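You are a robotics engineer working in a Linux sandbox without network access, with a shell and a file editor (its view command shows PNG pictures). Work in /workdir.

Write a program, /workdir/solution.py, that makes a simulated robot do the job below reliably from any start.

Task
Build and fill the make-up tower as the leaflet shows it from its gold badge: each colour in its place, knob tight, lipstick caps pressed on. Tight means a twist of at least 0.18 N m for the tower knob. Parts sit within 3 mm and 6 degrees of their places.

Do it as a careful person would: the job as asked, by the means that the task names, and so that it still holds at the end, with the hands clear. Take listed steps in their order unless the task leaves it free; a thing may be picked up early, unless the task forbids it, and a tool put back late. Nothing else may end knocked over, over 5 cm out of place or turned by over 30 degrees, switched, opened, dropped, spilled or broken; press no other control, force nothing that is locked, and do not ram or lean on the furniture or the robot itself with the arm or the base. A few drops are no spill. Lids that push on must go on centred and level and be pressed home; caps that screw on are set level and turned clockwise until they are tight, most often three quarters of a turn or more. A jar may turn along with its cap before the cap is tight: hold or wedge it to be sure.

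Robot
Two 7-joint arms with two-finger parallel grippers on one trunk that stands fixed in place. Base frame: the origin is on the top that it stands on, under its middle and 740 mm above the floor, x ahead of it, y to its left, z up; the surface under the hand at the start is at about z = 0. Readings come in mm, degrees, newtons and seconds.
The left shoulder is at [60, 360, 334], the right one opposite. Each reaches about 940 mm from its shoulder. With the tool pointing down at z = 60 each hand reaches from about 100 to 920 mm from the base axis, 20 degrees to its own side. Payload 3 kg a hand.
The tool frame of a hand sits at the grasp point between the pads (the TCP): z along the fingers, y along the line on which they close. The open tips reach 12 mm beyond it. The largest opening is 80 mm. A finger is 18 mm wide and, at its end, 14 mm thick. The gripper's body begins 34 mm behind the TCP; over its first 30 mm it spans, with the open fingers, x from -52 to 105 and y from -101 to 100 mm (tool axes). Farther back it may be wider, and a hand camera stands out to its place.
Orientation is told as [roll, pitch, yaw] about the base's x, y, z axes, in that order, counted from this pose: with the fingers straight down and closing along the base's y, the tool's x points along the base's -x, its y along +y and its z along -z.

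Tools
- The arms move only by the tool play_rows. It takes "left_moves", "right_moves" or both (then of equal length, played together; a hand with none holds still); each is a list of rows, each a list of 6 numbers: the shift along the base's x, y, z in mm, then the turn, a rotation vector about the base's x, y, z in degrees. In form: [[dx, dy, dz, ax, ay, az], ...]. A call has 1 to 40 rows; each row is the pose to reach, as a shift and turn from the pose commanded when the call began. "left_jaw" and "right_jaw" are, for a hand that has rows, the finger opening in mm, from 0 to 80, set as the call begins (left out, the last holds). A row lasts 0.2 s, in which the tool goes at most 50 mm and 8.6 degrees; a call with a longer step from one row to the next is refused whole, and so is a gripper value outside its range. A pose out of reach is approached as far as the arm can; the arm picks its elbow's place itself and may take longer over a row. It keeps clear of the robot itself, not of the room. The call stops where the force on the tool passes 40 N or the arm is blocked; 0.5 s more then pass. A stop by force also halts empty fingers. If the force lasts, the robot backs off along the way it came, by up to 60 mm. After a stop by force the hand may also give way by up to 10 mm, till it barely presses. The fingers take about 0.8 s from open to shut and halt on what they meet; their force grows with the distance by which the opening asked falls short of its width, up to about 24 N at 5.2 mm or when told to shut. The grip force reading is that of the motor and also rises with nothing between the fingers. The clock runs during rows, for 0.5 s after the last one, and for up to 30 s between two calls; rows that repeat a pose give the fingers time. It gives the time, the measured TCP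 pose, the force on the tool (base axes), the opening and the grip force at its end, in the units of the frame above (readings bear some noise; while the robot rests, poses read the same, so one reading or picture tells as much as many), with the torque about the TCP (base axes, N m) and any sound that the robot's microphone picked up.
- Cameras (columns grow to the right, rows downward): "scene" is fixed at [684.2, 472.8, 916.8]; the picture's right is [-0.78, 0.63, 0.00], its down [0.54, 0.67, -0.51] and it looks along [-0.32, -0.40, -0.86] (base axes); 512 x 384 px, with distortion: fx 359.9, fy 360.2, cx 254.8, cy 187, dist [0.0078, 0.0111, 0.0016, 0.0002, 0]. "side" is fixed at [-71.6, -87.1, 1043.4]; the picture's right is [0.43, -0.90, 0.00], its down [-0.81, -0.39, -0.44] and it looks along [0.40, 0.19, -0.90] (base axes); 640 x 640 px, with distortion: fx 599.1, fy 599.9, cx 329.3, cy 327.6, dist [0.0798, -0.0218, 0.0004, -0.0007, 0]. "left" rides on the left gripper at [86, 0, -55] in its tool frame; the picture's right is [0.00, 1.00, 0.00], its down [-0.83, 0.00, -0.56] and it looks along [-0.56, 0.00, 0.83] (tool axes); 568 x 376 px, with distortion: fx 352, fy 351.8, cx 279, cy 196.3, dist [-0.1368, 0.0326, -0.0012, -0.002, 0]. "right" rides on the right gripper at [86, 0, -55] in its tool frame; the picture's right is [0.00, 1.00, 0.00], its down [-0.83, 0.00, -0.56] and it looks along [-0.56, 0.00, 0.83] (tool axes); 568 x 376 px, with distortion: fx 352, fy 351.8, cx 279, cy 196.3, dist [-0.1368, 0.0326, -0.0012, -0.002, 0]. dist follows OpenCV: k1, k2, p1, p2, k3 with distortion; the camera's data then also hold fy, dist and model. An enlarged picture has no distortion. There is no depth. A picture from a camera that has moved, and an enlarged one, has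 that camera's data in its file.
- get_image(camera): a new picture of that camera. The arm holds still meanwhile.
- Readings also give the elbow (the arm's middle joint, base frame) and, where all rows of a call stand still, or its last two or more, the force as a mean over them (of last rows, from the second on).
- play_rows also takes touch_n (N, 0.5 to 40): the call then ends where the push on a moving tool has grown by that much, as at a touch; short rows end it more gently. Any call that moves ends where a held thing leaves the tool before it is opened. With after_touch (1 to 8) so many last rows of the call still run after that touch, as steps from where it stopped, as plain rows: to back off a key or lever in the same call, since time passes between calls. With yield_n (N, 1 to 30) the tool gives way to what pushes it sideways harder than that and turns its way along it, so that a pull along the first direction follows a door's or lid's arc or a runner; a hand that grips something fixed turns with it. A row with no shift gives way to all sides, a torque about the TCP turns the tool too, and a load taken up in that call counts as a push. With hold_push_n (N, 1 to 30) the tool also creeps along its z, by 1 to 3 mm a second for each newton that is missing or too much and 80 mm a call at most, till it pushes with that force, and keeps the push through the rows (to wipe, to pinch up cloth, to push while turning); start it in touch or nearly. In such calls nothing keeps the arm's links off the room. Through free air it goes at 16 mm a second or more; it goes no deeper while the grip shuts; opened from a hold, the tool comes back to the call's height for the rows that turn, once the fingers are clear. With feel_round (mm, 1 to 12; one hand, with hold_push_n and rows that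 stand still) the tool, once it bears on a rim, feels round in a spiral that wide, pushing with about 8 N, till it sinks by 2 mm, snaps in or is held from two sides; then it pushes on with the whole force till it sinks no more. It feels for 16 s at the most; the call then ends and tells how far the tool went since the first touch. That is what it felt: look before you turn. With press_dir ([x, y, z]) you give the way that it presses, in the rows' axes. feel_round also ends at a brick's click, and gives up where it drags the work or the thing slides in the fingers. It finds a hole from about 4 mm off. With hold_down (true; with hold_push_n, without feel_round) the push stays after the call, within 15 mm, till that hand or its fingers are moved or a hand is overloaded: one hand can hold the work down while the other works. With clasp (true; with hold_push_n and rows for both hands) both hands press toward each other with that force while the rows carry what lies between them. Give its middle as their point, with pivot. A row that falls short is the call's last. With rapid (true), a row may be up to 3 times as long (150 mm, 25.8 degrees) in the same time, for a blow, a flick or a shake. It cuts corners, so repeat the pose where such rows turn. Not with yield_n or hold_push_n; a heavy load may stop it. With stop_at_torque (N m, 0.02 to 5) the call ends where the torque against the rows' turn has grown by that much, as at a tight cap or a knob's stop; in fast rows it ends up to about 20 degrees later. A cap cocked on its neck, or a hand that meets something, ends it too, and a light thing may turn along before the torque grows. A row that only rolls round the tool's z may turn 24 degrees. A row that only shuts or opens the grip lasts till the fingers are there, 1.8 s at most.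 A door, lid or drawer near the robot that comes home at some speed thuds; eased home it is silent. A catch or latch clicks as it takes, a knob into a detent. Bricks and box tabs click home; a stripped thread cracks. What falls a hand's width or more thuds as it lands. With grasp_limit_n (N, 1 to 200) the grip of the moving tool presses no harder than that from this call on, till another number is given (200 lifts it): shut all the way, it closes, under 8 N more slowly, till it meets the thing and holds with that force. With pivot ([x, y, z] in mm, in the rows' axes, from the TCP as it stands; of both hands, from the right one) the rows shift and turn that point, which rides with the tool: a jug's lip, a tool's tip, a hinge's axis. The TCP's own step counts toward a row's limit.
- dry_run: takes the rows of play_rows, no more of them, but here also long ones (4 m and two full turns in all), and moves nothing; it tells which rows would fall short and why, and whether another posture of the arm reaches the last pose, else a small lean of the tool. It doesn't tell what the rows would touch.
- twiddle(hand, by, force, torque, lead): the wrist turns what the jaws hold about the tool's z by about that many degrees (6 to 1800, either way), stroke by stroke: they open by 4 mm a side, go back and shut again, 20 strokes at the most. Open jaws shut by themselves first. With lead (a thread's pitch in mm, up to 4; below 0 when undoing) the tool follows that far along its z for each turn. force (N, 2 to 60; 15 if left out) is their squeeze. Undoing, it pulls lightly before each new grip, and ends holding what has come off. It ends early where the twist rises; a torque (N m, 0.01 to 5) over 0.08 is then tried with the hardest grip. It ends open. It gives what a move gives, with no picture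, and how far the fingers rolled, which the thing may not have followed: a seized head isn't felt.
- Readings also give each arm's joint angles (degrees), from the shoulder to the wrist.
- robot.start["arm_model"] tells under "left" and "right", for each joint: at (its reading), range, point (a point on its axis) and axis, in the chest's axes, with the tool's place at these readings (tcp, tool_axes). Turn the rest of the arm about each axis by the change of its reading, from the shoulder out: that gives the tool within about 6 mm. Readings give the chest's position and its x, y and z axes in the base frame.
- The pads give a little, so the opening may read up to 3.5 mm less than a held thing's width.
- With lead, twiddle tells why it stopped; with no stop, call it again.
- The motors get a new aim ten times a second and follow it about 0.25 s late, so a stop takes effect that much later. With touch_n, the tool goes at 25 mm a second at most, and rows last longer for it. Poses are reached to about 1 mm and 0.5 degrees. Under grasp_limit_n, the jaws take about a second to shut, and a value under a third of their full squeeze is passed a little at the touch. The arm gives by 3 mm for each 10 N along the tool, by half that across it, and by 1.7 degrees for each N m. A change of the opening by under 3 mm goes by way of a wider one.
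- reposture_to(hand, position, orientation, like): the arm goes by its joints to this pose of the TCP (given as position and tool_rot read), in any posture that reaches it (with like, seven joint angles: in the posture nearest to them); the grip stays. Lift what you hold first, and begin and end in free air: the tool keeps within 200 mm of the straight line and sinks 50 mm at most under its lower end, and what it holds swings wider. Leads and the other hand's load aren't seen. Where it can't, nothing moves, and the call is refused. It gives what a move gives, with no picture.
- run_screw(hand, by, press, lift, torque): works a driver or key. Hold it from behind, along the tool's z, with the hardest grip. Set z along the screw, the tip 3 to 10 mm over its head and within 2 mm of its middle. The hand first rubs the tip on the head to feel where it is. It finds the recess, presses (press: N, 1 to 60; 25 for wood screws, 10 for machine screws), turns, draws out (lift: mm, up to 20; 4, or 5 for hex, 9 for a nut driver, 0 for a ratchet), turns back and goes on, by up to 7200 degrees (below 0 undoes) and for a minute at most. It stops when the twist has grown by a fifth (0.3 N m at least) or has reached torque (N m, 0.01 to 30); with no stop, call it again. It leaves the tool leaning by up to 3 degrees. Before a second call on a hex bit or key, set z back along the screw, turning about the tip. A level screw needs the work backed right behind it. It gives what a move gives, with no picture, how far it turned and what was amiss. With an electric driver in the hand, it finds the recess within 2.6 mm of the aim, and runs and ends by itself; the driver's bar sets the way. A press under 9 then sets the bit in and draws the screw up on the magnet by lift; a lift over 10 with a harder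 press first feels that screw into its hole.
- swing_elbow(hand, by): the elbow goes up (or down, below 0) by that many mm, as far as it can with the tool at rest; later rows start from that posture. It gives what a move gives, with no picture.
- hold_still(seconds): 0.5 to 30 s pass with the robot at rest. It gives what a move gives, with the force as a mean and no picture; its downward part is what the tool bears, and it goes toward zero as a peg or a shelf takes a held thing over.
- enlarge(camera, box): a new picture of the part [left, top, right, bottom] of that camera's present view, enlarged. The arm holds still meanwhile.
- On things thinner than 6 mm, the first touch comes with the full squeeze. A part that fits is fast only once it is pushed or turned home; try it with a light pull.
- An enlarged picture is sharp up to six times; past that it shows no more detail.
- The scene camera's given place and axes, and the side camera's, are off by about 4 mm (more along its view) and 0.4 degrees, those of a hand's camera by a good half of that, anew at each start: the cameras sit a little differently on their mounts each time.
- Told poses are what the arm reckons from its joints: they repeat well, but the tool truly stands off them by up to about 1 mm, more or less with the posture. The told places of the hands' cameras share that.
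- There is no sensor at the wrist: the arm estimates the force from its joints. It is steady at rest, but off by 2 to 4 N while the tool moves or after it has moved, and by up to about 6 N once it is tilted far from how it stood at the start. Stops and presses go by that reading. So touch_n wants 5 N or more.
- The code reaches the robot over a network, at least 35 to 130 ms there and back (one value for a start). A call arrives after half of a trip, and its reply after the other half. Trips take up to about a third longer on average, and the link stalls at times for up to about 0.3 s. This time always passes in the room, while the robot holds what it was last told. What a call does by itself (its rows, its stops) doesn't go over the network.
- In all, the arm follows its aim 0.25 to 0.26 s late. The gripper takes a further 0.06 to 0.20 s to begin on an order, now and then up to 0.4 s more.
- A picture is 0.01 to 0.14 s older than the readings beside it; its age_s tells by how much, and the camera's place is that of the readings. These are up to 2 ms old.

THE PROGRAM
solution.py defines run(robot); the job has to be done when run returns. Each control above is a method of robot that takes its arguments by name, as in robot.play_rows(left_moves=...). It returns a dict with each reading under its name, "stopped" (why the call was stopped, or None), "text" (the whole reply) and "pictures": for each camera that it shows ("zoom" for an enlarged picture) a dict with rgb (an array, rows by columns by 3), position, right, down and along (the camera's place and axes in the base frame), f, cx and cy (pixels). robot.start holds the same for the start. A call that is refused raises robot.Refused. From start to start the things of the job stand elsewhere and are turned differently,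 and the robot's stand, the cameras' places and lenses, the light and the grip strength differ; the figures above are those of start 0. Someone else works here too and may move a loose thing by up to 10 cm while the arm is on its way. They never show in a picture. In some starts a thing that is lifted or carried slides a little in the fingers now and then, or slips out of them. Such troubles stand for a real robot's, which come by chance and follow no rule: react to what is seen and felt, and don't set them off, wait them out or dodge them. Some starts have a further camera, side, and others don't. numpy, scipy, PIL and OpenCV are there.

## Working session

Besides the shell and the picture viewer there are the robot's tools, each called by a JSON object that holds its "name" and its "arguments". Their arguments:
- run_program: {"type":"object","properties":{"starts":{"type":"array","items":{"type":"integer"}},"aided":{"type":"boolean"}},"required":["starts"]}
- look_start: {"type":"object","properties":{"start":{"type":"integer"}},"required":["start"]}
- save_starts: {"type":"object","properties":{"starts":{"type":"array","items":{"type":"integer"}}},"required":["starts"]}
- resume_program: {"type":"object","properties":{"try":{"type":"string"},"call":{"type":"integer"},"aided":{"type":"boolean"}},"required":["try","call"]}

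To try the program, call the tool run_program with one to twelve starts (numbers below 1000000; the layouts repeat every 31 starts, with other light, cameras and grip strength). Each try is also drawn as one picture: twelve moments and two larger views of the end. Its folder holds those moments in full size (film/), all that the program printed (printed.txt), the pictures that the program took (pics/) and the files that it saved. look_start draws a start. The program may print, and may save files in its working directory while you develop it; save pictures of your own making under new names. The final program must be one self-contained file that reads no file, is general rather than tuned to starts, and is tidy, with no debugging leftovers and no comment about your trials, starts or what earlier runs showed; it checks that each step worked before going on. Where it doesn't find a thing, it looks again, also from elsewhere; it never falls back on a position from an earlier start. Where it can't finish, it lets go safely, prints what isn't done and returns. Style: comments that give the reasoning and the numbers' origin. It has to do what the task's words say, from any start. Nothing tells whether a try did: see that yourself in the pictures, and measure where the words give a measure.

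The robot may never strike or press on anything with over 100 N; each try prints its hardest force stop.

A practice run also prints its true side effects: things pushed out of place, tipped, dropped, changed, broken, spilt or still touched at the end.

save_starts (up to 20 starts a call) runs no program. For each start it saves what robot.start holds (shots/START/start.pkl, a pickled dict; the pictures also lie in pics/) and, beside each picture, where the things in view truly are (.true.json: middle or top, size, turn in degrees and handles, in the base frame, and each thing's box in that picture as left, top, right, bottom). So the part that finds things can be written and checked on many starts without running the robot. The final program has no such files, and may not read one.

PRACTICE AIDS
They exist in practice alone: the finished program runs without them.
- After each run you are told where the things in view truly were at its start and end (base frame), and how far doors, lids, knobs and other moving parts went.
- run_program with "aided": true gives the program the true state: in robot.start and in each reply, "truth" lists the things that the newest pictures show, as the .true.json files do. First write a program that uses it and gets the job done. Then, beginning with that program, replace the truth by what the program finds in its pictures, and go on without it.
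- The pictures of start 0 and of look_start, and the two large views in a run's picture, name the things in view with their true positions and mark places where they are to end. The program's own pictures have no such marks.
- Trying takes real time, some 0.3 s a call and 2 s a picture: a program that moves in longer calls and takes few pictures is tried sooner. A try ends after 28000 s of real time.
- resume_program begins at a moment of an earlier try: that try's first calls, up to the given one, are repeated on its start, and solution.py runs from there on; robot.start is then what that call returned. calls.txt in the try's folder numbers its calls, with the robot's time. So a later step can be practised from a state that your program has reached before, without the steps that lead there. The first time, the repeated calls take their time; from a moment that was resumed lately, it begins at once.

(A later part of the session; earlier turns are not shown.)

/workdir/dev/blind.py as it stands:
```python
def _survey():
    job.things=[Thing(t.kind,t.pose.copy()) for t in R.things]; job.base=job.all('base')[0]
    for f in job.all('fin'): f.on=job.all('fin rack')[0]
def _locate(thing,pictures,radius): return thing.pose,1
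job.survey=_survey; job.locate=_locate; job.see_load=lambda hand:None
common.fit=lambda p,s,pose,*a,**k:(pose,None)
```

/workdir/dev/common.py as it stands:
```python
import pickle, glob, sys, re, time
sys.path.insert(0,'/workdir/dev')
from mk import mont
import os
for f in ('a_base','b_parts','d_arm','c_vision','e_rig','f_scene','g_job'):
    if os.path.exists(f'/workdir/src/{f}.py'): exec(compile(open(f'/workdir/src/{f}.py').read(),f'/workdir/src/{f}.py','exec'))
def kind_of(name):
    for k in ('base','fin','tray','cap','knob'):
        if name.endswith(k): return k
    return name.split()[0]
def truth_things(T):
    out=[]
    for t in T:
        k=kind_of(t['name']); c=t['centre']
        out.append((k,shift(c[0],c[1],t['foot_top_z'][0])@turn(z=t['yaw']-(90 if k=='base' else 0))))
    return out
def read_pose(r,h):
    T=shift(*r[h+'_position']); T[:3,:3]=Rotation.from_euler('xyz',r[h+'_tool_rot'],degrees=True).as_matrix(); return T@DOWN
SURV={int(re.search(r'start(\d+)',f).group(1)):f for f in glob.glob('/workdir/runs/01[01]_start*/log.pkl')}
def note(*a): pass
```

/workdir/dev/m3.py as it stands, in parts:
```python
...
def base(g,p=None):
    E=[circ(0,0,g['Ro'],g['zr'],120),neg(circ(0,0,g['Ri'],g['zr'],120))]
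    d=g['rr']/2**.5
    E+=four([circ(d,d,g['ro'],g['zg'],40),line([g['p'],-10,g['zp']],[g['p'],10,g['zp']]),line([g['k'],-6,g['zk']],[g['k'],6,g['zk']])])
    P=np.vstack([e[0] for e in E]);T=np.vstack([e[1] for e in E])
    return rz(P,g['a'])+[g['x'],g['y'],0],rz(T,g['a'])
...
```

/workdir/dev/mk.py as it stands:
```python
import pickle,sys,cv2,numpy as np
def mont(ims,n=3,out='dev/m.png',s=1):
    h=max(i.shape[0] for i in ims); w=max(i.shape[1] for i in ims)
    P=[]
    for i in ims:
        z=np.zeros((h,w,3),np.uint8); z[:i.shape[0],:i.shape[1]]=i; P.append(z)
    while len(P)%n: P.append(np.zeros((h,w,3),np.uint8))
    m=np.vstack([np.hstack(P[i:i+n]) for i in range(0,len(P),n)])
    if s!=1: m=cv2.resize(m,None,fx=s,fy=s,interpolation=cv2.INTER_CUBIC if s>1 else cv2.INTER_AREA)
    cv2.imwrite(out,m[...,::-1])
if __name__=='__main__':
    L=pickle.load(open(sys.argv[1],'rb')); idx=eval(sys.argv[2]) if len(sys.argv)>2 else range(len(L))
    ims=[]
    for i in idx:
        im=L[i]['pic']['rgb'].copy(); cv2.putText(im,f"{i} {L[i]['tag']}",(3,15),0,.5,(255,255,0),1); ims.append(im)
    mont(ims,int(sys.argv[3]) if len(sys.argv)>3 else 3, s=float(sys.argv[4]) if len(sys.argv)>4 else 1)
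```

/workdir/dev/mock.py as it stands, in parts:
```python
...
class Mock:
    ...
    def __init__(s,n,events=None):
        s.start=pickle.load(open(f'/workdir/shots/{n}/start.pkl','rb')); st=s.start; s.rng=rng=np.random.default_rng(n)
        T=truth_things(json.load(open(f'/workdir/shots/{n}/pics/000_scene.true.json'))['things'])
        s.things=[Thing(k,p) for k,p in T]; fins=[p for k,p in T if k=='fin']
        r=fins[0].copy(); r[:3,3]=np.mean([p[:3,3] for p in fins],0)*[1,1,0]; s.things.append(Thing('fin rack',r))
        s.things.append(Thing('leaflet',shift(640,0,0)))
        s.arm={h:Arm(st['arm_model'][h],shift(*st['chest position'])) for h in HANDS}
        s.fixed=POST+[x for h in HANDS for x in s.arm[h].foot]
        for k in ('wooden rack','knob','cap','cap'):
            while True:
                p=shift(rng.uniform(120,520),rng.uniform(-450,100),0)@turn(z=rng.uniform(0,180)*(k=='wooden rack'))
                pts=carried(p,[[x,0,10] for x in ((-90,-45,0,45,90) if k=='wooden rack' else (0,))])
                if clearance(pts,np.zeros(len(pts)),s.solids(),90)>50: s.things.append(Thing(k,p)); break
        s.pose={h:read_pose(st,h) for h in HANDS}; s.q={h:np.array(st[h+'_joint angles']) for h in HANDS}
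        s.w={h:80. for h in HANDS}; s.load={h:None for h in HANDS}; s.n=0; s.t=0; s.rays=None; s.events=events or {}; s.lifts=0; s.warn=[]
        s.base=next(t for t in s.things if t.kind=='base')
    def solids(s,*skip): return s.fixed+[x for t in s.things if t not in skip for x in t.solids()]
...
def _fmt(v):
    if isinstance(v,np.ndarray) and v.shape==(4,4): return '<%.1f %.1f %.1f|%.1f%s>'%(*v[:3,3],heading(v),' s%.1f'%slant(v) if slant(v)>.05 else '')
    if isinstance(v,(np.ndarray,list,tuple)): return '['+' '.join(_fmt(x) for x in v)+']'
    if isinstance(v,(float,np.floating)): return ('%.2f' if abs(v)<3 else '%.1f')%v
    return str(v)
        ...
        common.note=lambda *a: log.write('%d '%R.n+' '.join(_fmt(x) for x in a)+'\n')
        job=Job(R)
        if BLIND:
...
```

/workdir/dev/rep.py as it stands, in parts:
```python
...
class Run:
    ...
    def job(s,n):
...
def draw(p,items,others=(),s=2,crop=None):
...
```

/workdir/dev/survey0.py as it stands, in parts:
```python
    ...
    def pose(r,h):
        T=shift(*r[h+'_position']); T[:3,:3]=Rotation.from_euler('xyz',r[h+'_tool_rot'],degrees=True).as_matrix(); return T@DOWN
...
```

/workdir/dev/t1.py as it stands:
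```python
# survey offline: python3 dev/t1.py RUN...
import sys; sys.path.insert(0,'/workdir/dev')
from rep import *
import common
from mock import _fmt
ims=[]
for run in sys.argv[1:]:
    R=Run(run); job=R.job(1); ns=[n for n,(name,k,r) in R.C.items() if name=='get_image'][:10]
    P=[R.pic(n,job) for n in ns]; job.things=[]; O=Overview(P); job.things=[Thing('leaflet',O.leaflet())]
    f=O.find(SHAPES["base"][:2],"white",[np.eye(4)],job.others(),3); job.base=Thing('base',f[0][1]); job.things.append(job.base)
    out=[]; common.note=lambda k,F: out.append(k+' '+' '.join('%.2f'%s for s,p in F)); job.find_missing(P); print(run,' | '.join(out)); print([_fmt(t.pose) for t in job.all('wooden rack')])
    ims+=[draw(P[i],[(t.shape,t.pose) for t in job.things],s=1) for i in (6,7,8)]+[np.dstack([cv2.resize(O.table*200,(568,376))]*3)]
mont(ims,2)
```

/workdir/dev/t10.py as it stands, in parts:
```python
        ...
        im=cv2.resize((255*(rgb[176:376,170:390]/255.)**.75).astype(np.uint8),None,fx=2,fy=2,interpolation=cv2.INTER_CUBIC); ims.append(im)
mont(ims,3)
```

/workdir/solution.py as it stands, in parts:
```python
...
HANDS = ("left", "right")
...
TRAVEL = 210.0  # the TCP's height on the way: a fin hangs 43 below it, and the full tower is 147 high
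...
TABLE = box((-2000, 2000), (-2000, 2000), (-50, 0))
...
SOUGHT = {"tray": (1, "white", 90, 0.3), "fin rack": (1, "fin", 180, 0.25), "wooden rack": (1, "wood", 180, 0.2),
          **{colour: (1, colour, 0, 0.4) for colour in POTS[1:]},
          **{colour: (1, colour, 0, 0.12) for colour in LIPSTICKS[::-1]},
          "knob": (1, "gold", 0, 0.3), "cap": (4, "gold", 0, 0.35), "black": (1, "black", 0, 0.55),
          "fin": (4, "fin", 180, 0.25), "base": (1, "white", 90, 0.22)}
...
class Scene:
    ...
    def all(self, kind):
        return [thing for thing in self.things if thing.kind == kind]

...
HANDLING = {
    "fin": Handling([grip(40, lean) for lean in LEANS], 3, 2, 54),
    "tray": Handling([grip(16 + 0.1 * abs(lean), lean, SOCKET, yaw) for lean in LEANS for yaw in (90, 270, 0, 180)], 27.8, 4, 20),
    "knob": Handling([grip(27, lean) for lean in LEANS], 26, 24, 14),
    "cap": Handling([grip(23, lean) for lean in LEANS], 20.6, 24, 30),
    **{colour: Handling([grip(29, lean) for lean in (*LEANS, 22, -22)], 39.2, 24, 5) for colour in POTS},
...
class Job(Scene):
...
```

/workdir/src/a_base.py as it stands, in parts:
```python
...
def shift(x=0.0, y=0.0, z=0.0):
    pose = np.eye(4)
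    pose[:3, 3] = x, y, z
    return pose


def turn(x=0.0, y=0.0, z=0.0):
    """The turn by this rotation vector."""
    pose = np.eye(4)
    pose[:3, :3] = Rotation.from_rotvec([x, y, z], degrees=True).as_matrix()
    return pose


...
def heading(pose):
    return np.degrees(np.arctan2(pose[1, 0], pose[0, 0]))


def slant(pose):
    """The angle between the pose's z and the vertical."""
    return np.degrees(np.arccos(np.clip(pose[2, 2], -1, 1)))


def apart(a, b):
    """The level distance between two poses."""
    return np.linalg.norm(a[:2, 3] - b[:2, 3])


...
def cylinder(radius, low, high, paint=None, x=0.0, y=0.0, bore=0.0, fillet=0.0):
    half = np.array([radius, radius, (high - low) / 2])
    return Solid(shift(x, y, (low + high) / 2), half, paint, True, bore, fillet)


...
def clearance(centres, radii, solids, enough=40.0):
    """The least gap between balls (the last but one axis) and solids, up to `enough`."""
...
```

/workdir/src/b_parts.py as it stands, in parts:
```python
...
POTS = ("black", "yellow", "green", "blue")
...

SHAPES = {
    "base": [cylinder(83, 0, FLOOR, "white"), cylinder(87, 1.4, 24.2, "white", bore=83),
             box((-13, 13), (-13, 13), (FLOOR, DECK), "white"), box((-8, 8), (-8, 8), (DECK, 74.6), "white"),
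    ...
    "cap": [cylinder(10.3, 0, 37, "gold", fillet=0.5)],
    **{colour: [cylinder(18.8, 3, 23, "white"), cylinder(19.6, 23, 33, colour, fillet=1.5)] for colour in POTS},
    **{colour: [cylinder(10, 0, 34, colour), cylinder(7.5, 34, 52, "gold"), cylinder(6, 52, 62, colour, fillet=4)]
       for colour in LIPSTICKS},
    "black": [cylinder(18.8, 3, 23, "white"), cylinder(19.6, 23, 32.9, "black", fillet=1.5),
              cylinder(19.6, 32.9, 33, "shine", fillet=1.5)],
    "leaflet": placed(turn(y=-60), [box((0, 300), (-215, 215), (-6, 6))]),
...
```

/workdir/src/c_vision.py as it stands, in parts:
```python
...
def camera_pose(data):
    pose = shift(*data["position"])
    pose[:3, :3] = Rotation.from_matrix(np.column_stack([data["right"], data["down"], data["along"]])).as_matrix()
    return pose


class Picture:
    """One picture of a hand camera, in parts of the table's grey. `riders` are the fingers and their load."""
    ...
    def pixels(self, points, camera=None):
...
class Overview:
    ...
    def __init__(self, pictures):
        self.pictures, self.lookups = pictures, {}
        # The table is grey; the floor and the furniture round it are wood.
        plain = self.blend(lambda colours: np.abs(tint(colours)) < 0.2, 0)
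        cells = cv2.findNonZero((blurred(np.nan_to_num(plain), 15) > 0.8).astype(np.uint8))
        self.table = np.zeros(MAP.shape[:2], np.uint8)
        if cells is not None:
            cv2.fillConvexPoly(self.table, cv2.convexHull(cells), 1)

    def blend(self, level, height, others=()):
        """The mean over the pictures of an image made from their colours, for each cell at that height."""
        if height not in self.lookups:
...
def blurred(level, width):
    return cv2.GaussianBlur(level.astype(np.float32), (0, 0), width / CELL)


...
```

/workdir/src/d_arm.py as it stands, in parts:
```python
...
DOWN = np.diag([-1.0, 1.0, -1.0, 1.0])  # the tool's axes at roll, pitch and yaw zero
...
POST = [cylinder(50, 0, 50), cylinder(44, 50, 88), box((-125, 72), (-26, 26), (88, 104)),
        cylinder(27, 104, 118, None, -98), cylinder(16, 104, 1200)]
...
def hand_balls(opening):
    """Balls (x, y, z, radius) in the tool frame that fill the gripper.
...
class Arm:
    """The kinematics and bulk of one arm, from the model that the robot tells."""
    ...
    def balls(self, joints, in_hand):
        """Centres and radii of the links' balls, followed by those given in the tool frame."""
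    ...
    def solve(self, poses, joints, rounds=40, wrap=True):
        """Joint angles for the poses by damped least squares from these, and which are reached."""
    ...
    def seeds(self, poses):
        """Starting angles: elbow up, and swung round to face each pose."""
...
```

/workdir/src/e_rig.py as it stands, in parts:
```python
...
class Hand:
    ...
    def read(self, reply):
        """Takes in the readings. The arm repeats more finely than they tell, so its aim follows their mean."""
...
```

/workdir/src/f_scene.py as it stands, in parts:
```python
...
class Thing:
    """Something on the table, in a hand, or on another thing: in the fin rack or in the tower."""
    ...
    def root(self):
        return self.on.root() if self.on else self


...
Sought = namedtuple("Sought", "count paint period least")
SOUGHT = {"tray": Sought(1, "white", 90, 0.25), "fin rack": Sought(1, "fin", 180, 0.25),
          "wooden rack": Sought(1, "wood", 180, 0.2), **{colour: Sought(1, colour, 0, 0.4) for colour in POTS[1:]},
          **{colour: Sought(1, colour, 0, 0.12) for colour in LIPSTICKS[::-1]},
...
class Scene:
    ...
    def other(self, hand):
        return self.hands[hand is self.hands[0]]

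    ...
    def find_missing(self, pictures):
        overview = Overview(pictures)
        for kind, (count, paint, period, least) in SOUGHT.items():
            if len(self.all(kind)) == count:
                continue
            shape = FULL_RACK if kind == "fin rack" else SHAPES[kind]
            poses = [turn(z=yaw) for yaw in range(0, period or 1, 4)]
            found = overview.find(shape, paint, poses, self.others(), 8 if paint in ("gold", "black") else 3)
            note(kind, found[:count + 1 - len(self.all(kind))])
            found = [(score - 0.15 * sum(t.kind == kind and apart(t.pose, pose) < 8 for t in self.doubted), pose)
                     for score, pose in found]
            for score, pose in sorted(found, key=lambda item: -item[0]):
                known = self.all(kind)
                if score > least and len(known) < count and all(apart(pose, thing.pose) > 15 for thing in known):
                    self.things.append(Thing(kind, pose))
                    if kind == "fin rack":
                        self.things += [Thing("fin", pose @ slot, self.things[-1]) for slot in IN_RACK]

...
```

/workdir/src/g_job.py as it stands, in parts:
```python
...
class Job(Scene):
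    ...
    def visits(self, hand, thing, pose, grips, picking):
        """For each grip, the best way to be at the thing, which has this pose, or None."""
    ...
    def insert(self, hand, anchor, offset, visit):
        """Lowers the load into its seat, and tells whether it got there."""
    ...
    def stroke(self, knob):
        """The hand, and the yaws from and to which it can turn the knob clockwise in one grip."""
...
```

```bash
cd /workdir; python3 - <<'EOF'
def sub(f,a,b):
    s=open(f).read(); assert a in s,(f,a); open(f,'w').write(s.replace(a,b))
sub('src/c_vision.py','''            cv2.fillConvexPoly(self.table, cv2.convexHull(cells), 1)
''','''            cv2.fillConvexPoly(self.table, cv2.convexHull(cells), 1)
        floor = blurred(np.nan_to_num(1 - plain), 45) > 0.58 * blurred(np.isfinite(plain), 45) + 0.01
        self.table &= 1 - cv2.dilate(floor.astype(np.uint8), np.ones((5, 5)))
''')
sub('src/f_scene.py','Sought(1, "wood", 180, 0.2)','Sought(1, "wood", 180, 0.6)')
sub('src/f_scene.py','8 if paint in ("gold", "black") else 3)','8 if paint in ("gold", "black") else 4)')
sub('dev/t1.py','''ims+=[draw(P[i],[(t.shape,t.pose) for t in job.things],s=1) for i in (6,7,8)]+[np.dstack([cv2.resize(O.table*200,(568,376))]*3)]''','''im=np.dstack([np.nan_to_num(O.blend(lambda c:c[...,k],0)) for k in range(3)]); ims.append(np.clip(im*(70+70*O.table[...,None]),0,255).astype(np.uint8))''')
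sub('dev/t1.py','mont(ims,2)','mont(ims,3)')
EOF
OMP_NUM_THREADS=1 python3 dev/t1.py 014_start2 014_start1 014_start4; cat /tmp/m4.out; tail -3 /tmp/mock4.txt
```

```text
014_start2 tray 0.54 0.01 | fin rack 0.67 0.02 | wooden rack 0.93 0.35 | yellow 0.93 0.11 | green 0.82 | blue 0.93 0.00 | red 0.62 0.22 | orange 0.56 0.06 | pink 0.57 0.57 | purple 0.24 0.24 | knob 0.77 0.32 | cap 0.88 0.85 0.83 0.65 0.04 | black 0.77 0.44
['<210.1 -240.7 0.0|90.0>']
014_start1 tray 0.57 0.07 | fin rack 0.70 0.01 | wooden rack 0.97 0.54 | yellow 0.96 0.12 | green 0.82 0.01 | blue 0.94 | red 0.66 0.66 | orange 0.53 0.06 | pink 0.67 0.67 | purple 0.27 0.27 | knob 0.82 0.35 | cap 0.89 0.87 0.85 0.76 0.06 | black 0.83 0.35
['<258.9 -240.5 0.0|89.8>']
014_start4 tray 0.56 0.07 | fin rack 0.68 0.03 | wooden rack 0.97 0.26 | yellow 0.94 0.10 | green 0.85 | blue 0.94 | red 0.65 0.65 | orange 0.49 0.10 | pink 0.59 0.58 | purple 0.31 0.31 | knob 0.74 0.30 | cap 0.87 0.84 0.83 0.75 0.10 | black 0.74 0.27
['<259.4 -240.5 0.0|90.0>']
4 Traceback (most recent call last):
  File "/workdir/dev/mock.py", line 120, in <module>
    try: job.build(list(STEPS)); job.withdraw(); res='ok'
         ~~~~~~~~~^^^^^^^^^^^^^
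  File "/workdir/src/g_job.py", line 332, in build
    self.persist(self.install, steps[0])
    ~~~~~~~~~~~~^^^^^^^^^^^^^^^^^^^^^^^^
  File "/workdir/src/g_job.py", line 325, in persist
    raise Trouble(reason)
common.Trouble: it doesn't go in
 calls 437 sim 493 cpu 120 []
430 in hand [-0.11 0.00 0.09 0.00 0.02 -0.00] 0.98 0.98 36.6
431 ASIDE
434 in hand [0.31 0.00 -0.18 -0.00 0.15 0.00] 0.98 0.98 36.6
```

View /workdir/dev/m.png

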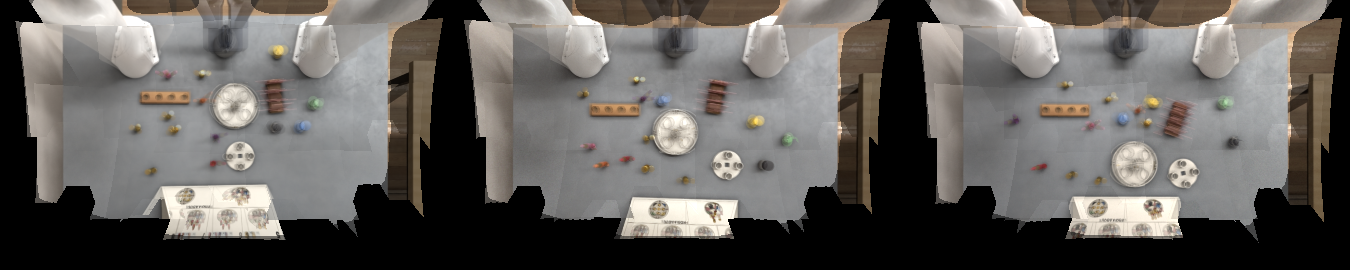

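```bash
cd /workdir; python3 - <<'EOF'
def sub(f,a,b):
    s=open(f).read(); assert a in s,(f,a); open(f,'w').write(s.replace(a,b))
sub('src/b_parts.py','''    **{colour: [cylinder(18.8, 3, 23, "white"), cylinder(19.6, 23, 33, colour, fillet=1.5)] for colour in POTS},''','''    **{colour: [*JAR, cylinder(19.6, 23, 33, colour, fillet=1.5)] for colour in POTS},''')
sub('src/b_parts.py','''[cylinder(18.8, 3, 23, "white"), cylinder(19.6, 23, 32.9, "black", fillet=1.5),
              cylinder''','''[*JAR, cylinder(19.6, 23, 32.9, "black", fillet=1.5), cylinder''')
sub('src/b_parts.py','''
SHAPES = {''','''
JAR = [cylinder(15, 0, 3), cylinder(18.8, 3, 23, "white")]  # a pot without its lid; the foot is rounded
SHAPES = {''')
EOF
(OMP_NUM_THREADS=1 python3 dev/mock.py '[0,3,5,6]' blind > /tmp/mb.out 2>&1 &); OMP_NUM_THREADS=1 timeout 560 python3 dev/mock.py '[4]'; cat /tmp/mb.out; grep -E "TROUBLE|ASIDE|SLID|UNSEEN|FELT|knob|twist|stroke" /tmp/mock4.txt | cut -c1-150 | head -30
```

```text
4 Traceback (most recent call last):
  File "/workdir/dev/mock.py", line 120, in <module>
    try: job.build(list(STEPS)); job.withdraw(); res='ok'
         ~~~~~~~~~^^^^^^^^^^^^^
  File "/workdir/src/g_job.py", line 332, in build
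    self.persist(self.install, steps[0])
    ~~~~~~~~~~~~^^^^^^^^^^^^^^^^^^^^^^^^
  File "/workdir/src/g_job.py", line 325, in persist
    raise Trouble(reason)
common.Trouble: the base isn't where it was
 calls 395 sim 546 cpu 142 ['181 left hit -1.8 [441.  71.  46.]', '182 left hit -1.4 [441.  71.  60.]', '182 left hit -1.1 [441.  71.  73.]']
0 Traceback (most recent call last):
  File "/workdir/dev/mock.py", line 120, in <module>
    try: job.build(list(STEPS)); job.withdraw(); res='ok'
         ~~~~~~~~~^^^^^^^^^^^^^
  File "/workdir/src/g_job.py", line 332, in build
    self.persist(self.install, steps[0])
    ~~~~~~~~~~~~^^^^^^^^^^^^^^^^^^^^^^^^
  File "/workdir/src/g_job.py", line 325, in persist
    raise Trouble(reason)
common.Trouble: no grip was found
 calls 52 sim 84 cpu 4 []
3 Traceback (most recent call last):
  File "/workdir/dev/mock.py", line 120, in <module>
    try: job.build(list(STEPS)); job.withdraw(); res='ok'
         ~~~~~~~~~^^^^^^^^^^^^^
  File "/workdir/src/g_job.py", line 332, in build
    self.persist(self.install, steps[0])
    ~~~~~~~~~~~~^^^^^^^^^^^^^^^^^^^^^^^^
  File "/workdir/src/g_job.py", line 325, in persist
    raise Trouble(reason)
common.Trouble: no grip was found
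 calls 17 sim 25 cpu 3 []
5 ok calls 354 sim 479 cpu 24 []
6 Traceback (most recent call last):
  File "/workdir/dev/mock.py", line 120, in <module>
    try: job.build(list(STEPS)); job.withdraw(); res='ok'
         ~~~~~~~~~^^^^^^^^^^^^^
  File "/workdir/src/g_job.py", line 332, in build
    self.persist(self.install, steps[0])
    ~~~~~~~~~~~~^^^^^^^^^^^^^^^^^^^^^^^^
  File "/workdir/src/g_job.py", line 325, in persist
    raise Trouble(reason)
common.Trouble: it doesn't go in
 calls 212 sim 298 cpu 18 []
22 knob [[0.79 <357.3 -302.9 0.0|-0.5>] [0.45 <514.0 -211.6 0.0|0.6>]]
196 SLID [-1.73 -0.04 2.46 0.02 -1.03 0.01] 0.96 0.97 37.8
217 ASIDE
238 SLID [-2.03 0.22 2.09 -0.29 -1.62 -0.12] 0.97 0.97 37.8
238 TROUBLE Lost("the base isn't where it was")
283 ASIDE
301 SLID [-1.14 0.15 2.62 -0.21 0.01 -0.09] 0.97 0.97 37.7
317 TROUBLE Lost("the base isn't where it was")
343 TROUBLE Lost("the base isn't where it was")
369 TROUBLE Lost("the base isn't where it was")
395 TROUBLE Lost("the base isn't where it was")
```

```bash
cd /workdir; sed -n '/^172/,$p' /tmp/mock4.txt | cut -c1-170 | awk 'NR<=22 || /again|badge|locate base/' | head -50; echo; grep -E "plan|TROUBLE|ASIDE" /tmp/mock6.txt | tail -12 | cut -c1-150; tail -3 /tmp/mock0.txt /tmp/mock3.txt | cut -c1-150
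```

```text
172 grasp None 36.2 [0.00 0.00 0.00 0.00 -0.00 0.00] [0 0 0]
176 in hand [-0.07 -0.03 0.01 0.01 -0.16 -0.00] 0.97 0.97 36.2
176 locate base [0.38 -4.2 -0.37 0.00 0.00 -0.02] 0.80
178 in hand [-0.00 -0.02 -0.03 0.00 -0.15 -0.00] 0.97 0.97 36.2
178 locate base [-0.00 -0.00 -0.36 0.00 0.00 0.00] 0.78
179 down True [0.00 -0.00 -0.00 0.00 -0.00 -0.00] [0 0 0] None
180 in hand [-0.09 -0.03 0.04 0.01 -0.15 -0.00] 0.97 0.97 36.2
183 locate base [-0.03 -0.00 -0.30 0.00 0.00 -0.04] 0.85
183 locate black [0.15 -0.24 0.05 0.00 0.00 -0.01] 0.95
183 DONE 5
183 plan yellow right <232.3 111.1 0.0|-0.5> 22.0 0.91 3.1 53.2 [0.00 0.00 1.00]
188 locate yellow [-0.11 -1.97 -0.76 0.00 0.00 0.06] 0.98
190 locate yellow [0.07 -0.08 -1.42 0.00 0.00 0.09] 0.98
192 grasp None 37.8 [0.00 0.00 0.00 -0.00 -0.00 -0.00] [0 0 0]
196 SLID [-1.73 -0.04 2.46 0.02 -1.03 0.01] 0.96 0.97 37.8
196 locate base [-1.41 1.12 -0.28 0.00 0.00 -0.13] 0.24
198 in hand [-0.38 -0.00 0.50 0.00 0.11 0.00] 0.97 0.97 37.8
198 locate base [-0.08 -0.05 -0.88 0.00 0.00 0.03] 0.23
199 down False [0.00 0.00 -2.50 0.00 0.00 -0.00] [0 0 0] None
200 in hand [-0.40 0.01 0.51 -0.01 0.10 -0.01] 0.97 0.97 37.8
204 in hand [-0.37 -0.01 0.49 0.00 0.11 0.00] 0.97 0.97 37.8
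204 locate base [-0.04 0.27 -0.23 0.00 0.00 -0.08] 0.27
206 locate base [0.01 -0.07 -0.67 0.00 0.00 -0.01] 0.21
212 locate base [-0.02 0.05 -0.23 0.00 0.00 0.01] 0.25
214 locate base [0.01 -0.09 -0.65 0.00 0.00 -0.00] 0.21
238 locate base [-0.07 -0.27 -0.26 0.00 0.00 0.20] 0.18
250 again base [-0.67 -0.04 0.00 0.00 0.00 -0.05] 0.44
258 badge <472.1 31.8 0.0|-5.3> [0.00 0.66 0.00 0.00] 0.40
262 locate base [1.94 -0.97 -0.24 0.00 0.00 0.00] 0.21
264 locate base [0.08 -0.06 -0.64 0.00 0.00 0.02] 0.24
270 locate base [-0.03 -0.02 -0.24 0.00 0.00 0.07] 0.27
272 locate base [0.04 -0.02 -0.66 0.00 0.00 -0.02] 0.24
278 locate base [-0.02 0.04 -0.23 0.00 0.00 0.04] 0.26
280 locate base [0.04 -0.04 -0.65 0.00 0.00 -0.02] 0.24
301 locate base [-0.04 -0.18 -0.28 0.00 0.00 0.08] 0.20
303 locate base [-0.13 0.27 -4.1 0.00 0.00 0.10] 0.62
309 locate base [0.17 -0.27 -0.24 0.00 0.00 -0.13] 0.21
311 locate base [-0.19 0.19 -4.0 0.00 0.00 0.12] 0.58
317 locate base [0.18 -0.17 -0.26 0.00 0.00 -0.12] 0.19
329 again base [-0.52 -0.12 0.00 0.00 0.00 -0.27] 0.44
337 badge <472.0 31.8 0.0|-5.3> [0.00 0.66 0.00 0.00] 0.40
341 locate base [2.09 -1.13 -0.27 0.00 0.00 0.12] 0.26
343 locate base [0.02 -0.03 -0.72 0.00 0.00 -0.00] 0.18
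355 again base [-0.68 -0.04 0.00 0.00 0.00 -0.09] 0.44
363 badge <472.0 31.8 0.0|-5.3> [0.00 0.66 0.00 0.00] 0.40
367 locate base [2.08 -1.14 -0.25 0.00 0.00 0.10] 0.25
369 locate base [0.02 -0.02 -0.69 0.00 0.00 -0.01] 0.18
381 again base [-0.69 -0.03 0.00 0.00 0.00 -0.09] 0.44
389 badge <472.0 31.8 0.0|-5.3> [0.00 0.66 0.00 0.00] 0.40
393 locate base [2.08 -1.15 -0.25 0.00 0.00 0.09] 0.25

134 plan blue left <510.0 220.0 0.0|0.0> 0.00 0.83 None 53.2 [0.00 0.00 1.00]
142 ASIDE
147 plan blue left <510.0 220.0 0.0|0.0> 0.00 0.83 None 53.2 [0.00 0.00 1.00]
155 ASIDE
160 plan blue left <510.0 220.0 0.0|0.0> 0.00 0.83 None 53.2 [0.00 0.00 1.00]
168 ASIDE
173 plan blue left <510.0 220.0 0.0|0.0> 0.00 0.83 None 53.2 [0.00 0.00 1.00]
181 ASIDE
186 plan blue left <510.0 220.0 0.0|0.0> 0.00 0.83 None 53.2 [0.00 0.00 1.00]
194 ASIDE
199 plan blue left <510.0 220.0 0.0|0.0> 0.00 0.83 None 53.2 [0.00 0.00 1.00]
207 ASIDEtail: option used in invalid context -- 3
```

```bash
cd /workdir; sed -i 's/^        job=Job(R)$/        job=Job(R); Hand.calibrate=lambda s,p:None/' dev/mock.py; cat > dev/t13.py <<'EOF'
import sys; sys.path.insert(0,'/workdir/dev')
from mock import *
import mock; mock.BLIND=True
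for n in eval(sys.argv[1]):
    R=Mock(n); job=Job(R); job.things=[Thing(t.kind,t.pose.copy()) for t in R.things]; job.base=job.all('base')[0]
    print('==',n,mock._fmt(job.base.pose),mock._fmt(job.all('fin rack')[0].pose))
    for seat in STEPS[:int(sys.argv[2])]:
        A=job.all(seat.anchor)[0]; T=[t for t in job.all(seat.kind) if not t.on]; G=HANDLING[seat.kind].grips; out=[]; best=99
        for h in job.hands:
            E=job.visits(h,T[0],A.pose@seat.offset,G,False); S=[job.visits(h,t,t.pose,G,True) for t in T]
            S=[min([s[k].cost for s in S if s[k]],default=None) for k in range(len(G))]
            best=min([best]+[e.cost+s for e,s in zip(E,S) if e and s])
            out.append(h.name[0]+' end '+' '.join('%3.0f'%e.cost if e else '  -' for e in E)+' start '+' '.join('%3.0f'%s if s else '  -' for s in S))
        if best>float(sys.argv[3]): print(seat.kind,round(heading(A.pose@seat.offset)),' | '.join(out))
        T[0].pose,T[0].on=A.pose@seat.offset,A
EOF
OMP_NUM_THREADS=1 python3 dev/t13.py '[0,3,6]' 8 20
```

```text
== 0 <199.0 34.0 0.0|-175.0> <225.5 213.5 0.0|-104.0>Traceback (most recent call last):
  File "/workdir/dev/t13.py", line 10, in <module>
    E=job.visits(h,T[0],A.pose@seat.offset,G,False); S=[job.visits(h,t,t.pose,G,True) for t in T]
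                   ~^^^
IndexError: list index out of range
```

```bash
cd /workdir; python3 - <<'EOF'
def sub(f,a,b):
    s=open(f).read(); assert a in s,(f,a); open(f,'w').write(s.replace(a,b))
sub('dev/mock.py',"""        T=truth_things(json.load(open(f'/workdir/shots/{n}/pics/000_scene.true.json'))['things'])
""","""        T=[]
        for f in sorted(glob.glob(f'/workdir/shots/{n}/pics/*.true.json')):
            T+=[(k,p) for k,p in truth_things(json.load(open(f))['things']) if k in SHAPES and all(apart(p,q)>5 for _,q in T)]
""")
sub('dev/mock.py',"for k in ('wooden rack','knob','cap','cap'):","for k in [k for k,v in SOUGHT.items() for _ in range(v.count-sum(t.kind==k for t in s.things))]:")
sub('dev/mock.py',"rng.uniform(-450,100),0)","rng.uniform(-450,100) if k not in POTS else rng.uniform(100,450),0)")
EOF
OMP_NUM_THREADS=1 python3 dev/t13.py '[0,3,6]' 8 20
```

```text
== 0 <199.0 34.0 0.0|-175.0> <225.5 213.5 0.0|-104.0>
black -130 l end   -   -   -   -   -   -   -   -   -   - start   -   3   3   2   3   2   -   2   2   3 | r end   -   -   -   -   -   -   -   -   -   - start   -   -   -   3   3   1   -   2   6   3
blue 140 l end   -   -   -   -   -   -   -   -   -   - start   3   2   2   1   1   1   -   1   1   1 | r end   -   -   -   -   -   -   -   -   -   - start   -   -   -   3   2   2   -   2   -   -
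== 3 <250.0 230.0 0.0|-3.0> <296.5 392.5 0.0|-81.0>
fin 87 l end   -   -   -   -   -   -   -   - start   -   6   6   7   7   9   9   8 | r end   -   -   -   -   -   -   -   - start   -   -   -   -   6   8   8  15
fin 177 l end   -   -   -   -   -   -   -   - start   -   6   6   7   7   9   9   8 | r end   -   -   -   -   -   -   -   - start   -   -   -   -   6   8   8  15
green 132 l end   -   -   -   -   -   -   -   -   -   - start   -   -   -   3   3   3   -   2   -   - | r end   -   -   -   -   -   -   -   -   -   - start   -   -   -   -   -   -   -   -   -   -
== 6 <174.0 37.0 0.0|-93.0> <324.2 243.2 0.0|-113.0>
blue -138 l end   -   -   -   -   -   -   -   -   -   - start   1   1   1   1   1   1   -   1   1   1 | r end   -   -   -   -   -   -   -   -   -   - start   1   1   1   1   1   1   -   2   1   1
```

```bash
cd /workdir; cat > dev/t14.py <<'EOF'
import sys; sys.path.insert(0,'/workdir/dev')
from mock import *
import mock; mock.BLIND=True
def why(job,hand,thing,seat):
    H=HANDLING[thing.kind]; places=np.array([turn(z=360*k/H.turns) for k in range(H.turns)])
    tools=((seat@places)[None]@np.array(H.grips)[:,None]).reshape(-1,4,4); leans=np.repeat([round(slant(g@DOWN))*int(np.sign(g[2,0]+1e-9)) for g in H.grips],len(places))
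    st=np.repeat(tools[:,None],7,1); st[...,2,3]+=[0,10,22,36,55,80,80]; st[:,-1,2,3]=np.maximum(st[:,-1,2,3],TRAVEL)
    b=hand_balls(H.width+4); C=b[:,:3]@st[...,:3,:3].swapaxes(-1,-2)+st[...,None,:3,3]
    tower=[s for t in job.things if t.root() is job.base for s in t.solids()]+[TABLE]
    g0=clearance(C,b[:,3],tower).min(1); ok=np.flatnonzero(g0>.5)
    gp=clearance(C[ok],b[:,3],POST).min(1); gf=clearance(C[ok],b[:,3],[s for h in job.hands for s in h.arm.foot]).min(1)
    gt=clearance(C[ok],b[:,3],[s for t in job.things if t.root() is not job.base and t is not thing for s in t.solids()]).min(1)
    P=st[ok][:,[0,-2,-1]].reshape(-1,4,4); q,re=hand.arm.solve(P,hand.arm.seeds(P),25); c,r=hand.arm.balls(q,b[b[:,3]>20])
    oth=(clearance(c[:,11:],r[11:],job.other(hand).resting,70)-20).reshape(-1,3).min(1); pole=clearance(c[:,11:],r[11:],POST[-1:],50).reshape(-1,3).min(1); lf=clearance(c[:,11:],r[11:],job.all('leaflet')[0].solids(),50).reshape(-1,3).min(1)
    re=re.reshape(-1,3).all(1); rolled=np.ptp(q[:,6].reshape(-1,3),axis=1)>90
    bad=np.c_[gp-.5,gf-.5,gt-.5,oth-10,pole-10,lf-10,re*50-40,50-rolled*70]; k=np.minimum(bad,0).sum(1).argmax()
    return f'{hand.name[0]} lean {leans[ok][k]} '+' '.join(f'{n}={v:.0f}' for n,v in zip('post foot things other pole leaflet reach rolled'.split(),bad[k]) if v<0)
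for n in eval(sys.argv[1]):
    R=Mock(n); job=Job(R); job.things=[Thing(t.kind,t.pose.copy()) for t in R.things]; job.base=job.all('base')[0]
    for seat in STEPS:
        A=job.all(seat.anchor)[0]; T=[t for t in job.all(seat.kind) if not t.on]; G=HANDLING[seat.kind].grips
        if not any(e for h in job.hands for e in job.visits(h,T[0],A.pose@seat.offset,G,False)):
            print(n,mock._fmt(job.base.pose),seat.kind,round(heading(A.pose@seat.offset)),*[why(job,h,T[0],A.pose@seat.offset) for h in job.hands],sep=' | ',flush=True)
        T[0].pose,T[0].on=A.pose@seat.offset,A
        if seat.kind=='knob':
            try: h,a,b=job.stroke(T[0]); a-b<200 and print(n,'stroke',a-b)
            except Trouble: print(n,mock._fmt(job.base.pose),'no stroke')
EOF
OMP_NUM_THREADS=1 python3 dev/t14.py 'range(0,16)' > /tmp/a.txt & OMP_NUM_THREADS=1 python3 dev/t14.py 'range(16,31)' > /tmp/b.txt; wait; cat /tmp/a.txt /tmp/b.txt
```

```text
0 | <199.0 34.0 0.0|-175.0> | black | -130 | l lean 15 post=-3 pole=-13 | r lean -15 post=-3
0 | <199.0 34.0 0.0|-175.0> | blue | 140 | l lean 15 post=-3 | r lean 15 post=-3 pole=-31
3 | <250.0 230.0 0.0|-3.0> | fin | 87 | l lean -15 reach=-40 | r lean -15 other=-13
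3 | <250.0 230.0 0.0|-3.0> | fin | 177 | l lean 0 reach=-40 | r lean 0 other=-11
3 | <250.0 230.0 0.0|-3.0> | green | 132 | l lean 15 reach=-40 rolled=-20 | r lean 15 other=-72
3 stroke 120
6 | <174.0 37.0 0.0|-93.0> | blue | -138 | l lean 15 post=-11 pole=-15 | r lean 15 post=-11
7 | <250.0 -200.0 0.0|-180.0> | fin | -90 | l lean -15 other=-1 | r lean 0 reach=-40
7 | <250.0 -200.0 0.0|-180.0> | black | -135 | l lean 15 other=-40 | r lean 15 reach=-40 rolled=-20
12 | <321.0 -223.0 0.0|5.0> | yellow | -130 | l lean 15 other=-35 | r lean 60 things=-6 reach=-40
13 | <143.0 -167.0 0.0|-83.0> | fin | -83 | l lean -15 other=-32 | r lean 0 reach=-40
13 | <143.0 -167.0 0.0|-83.0> | fin | -173 | l lean -15 other=-52 | r lean 0 reach=-40
13 | <143.0 -167.0 0.0|-83.0> | blue | -128 | l lean 15 other=-98 pole=-6 | r lean 15 reach=-40 rolled=-20
13 <143.0 -167.0 0.0|-83.0> no stroke
17 | <202.0 -91.0 0.0|65.0> | green | -160 | l lean 15 pole=-29 | r lean 15 reach=-40
28 | <195.0 -106.0 0.0|-124.0> | black | -79 | l lean 15 other=-3 | r lean 15 reach=-40
28 | <195.0 -106.0 0.0|-124.0> | blue | -169 | l lean 15 other=-2 pole=-37 | r lean 15 reach=-40
```

```bash
cd /workdir; cat > dev/t15.py <<'EOF'
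import sys; sys.path.insert(0,'/workdir/dev')
from common import *
ims=[]
for n in eval(sys.argv[1]):
    st=pickle.load(open(f'shots/{n}/start.pkl','rb'))
    if 'side' not in st['pictures']: continue
    d=st['pictures']['side']; p=Picture(d,np.ones(3),camera_pose(d),[]); im=np.ascontiguousarray((255*(d['rgb']/255)**.8).astype(np.uint8))
    for h in HANDS:
        A=Arm(st['arm_model'][h],shift(*st['chest position'])); c,r=A.balls(np.array([st[h+'_joint angles']]),np.zeros((0,4)))
        for k,(x,rr) in enumerate(zip(c[0],r)):
            z=(x-p.camera[:3,3])@p.camera[:3,2]
            if z>100 and A.link_of[k]>=4: cv2.circle(im,tuple(int(v) for v in p.pixels(x)),int(rr*p.focal[0]/z),(255,0,0) if k==len(r)-1 else (0,255,0) if k==len(r)-3 else (255,255,0),1)
    ims.append(im)
mont(ims[:2],2)
EOF
python3 dev/t15.py 'range(1,12)'
```

```text
(no output)
```

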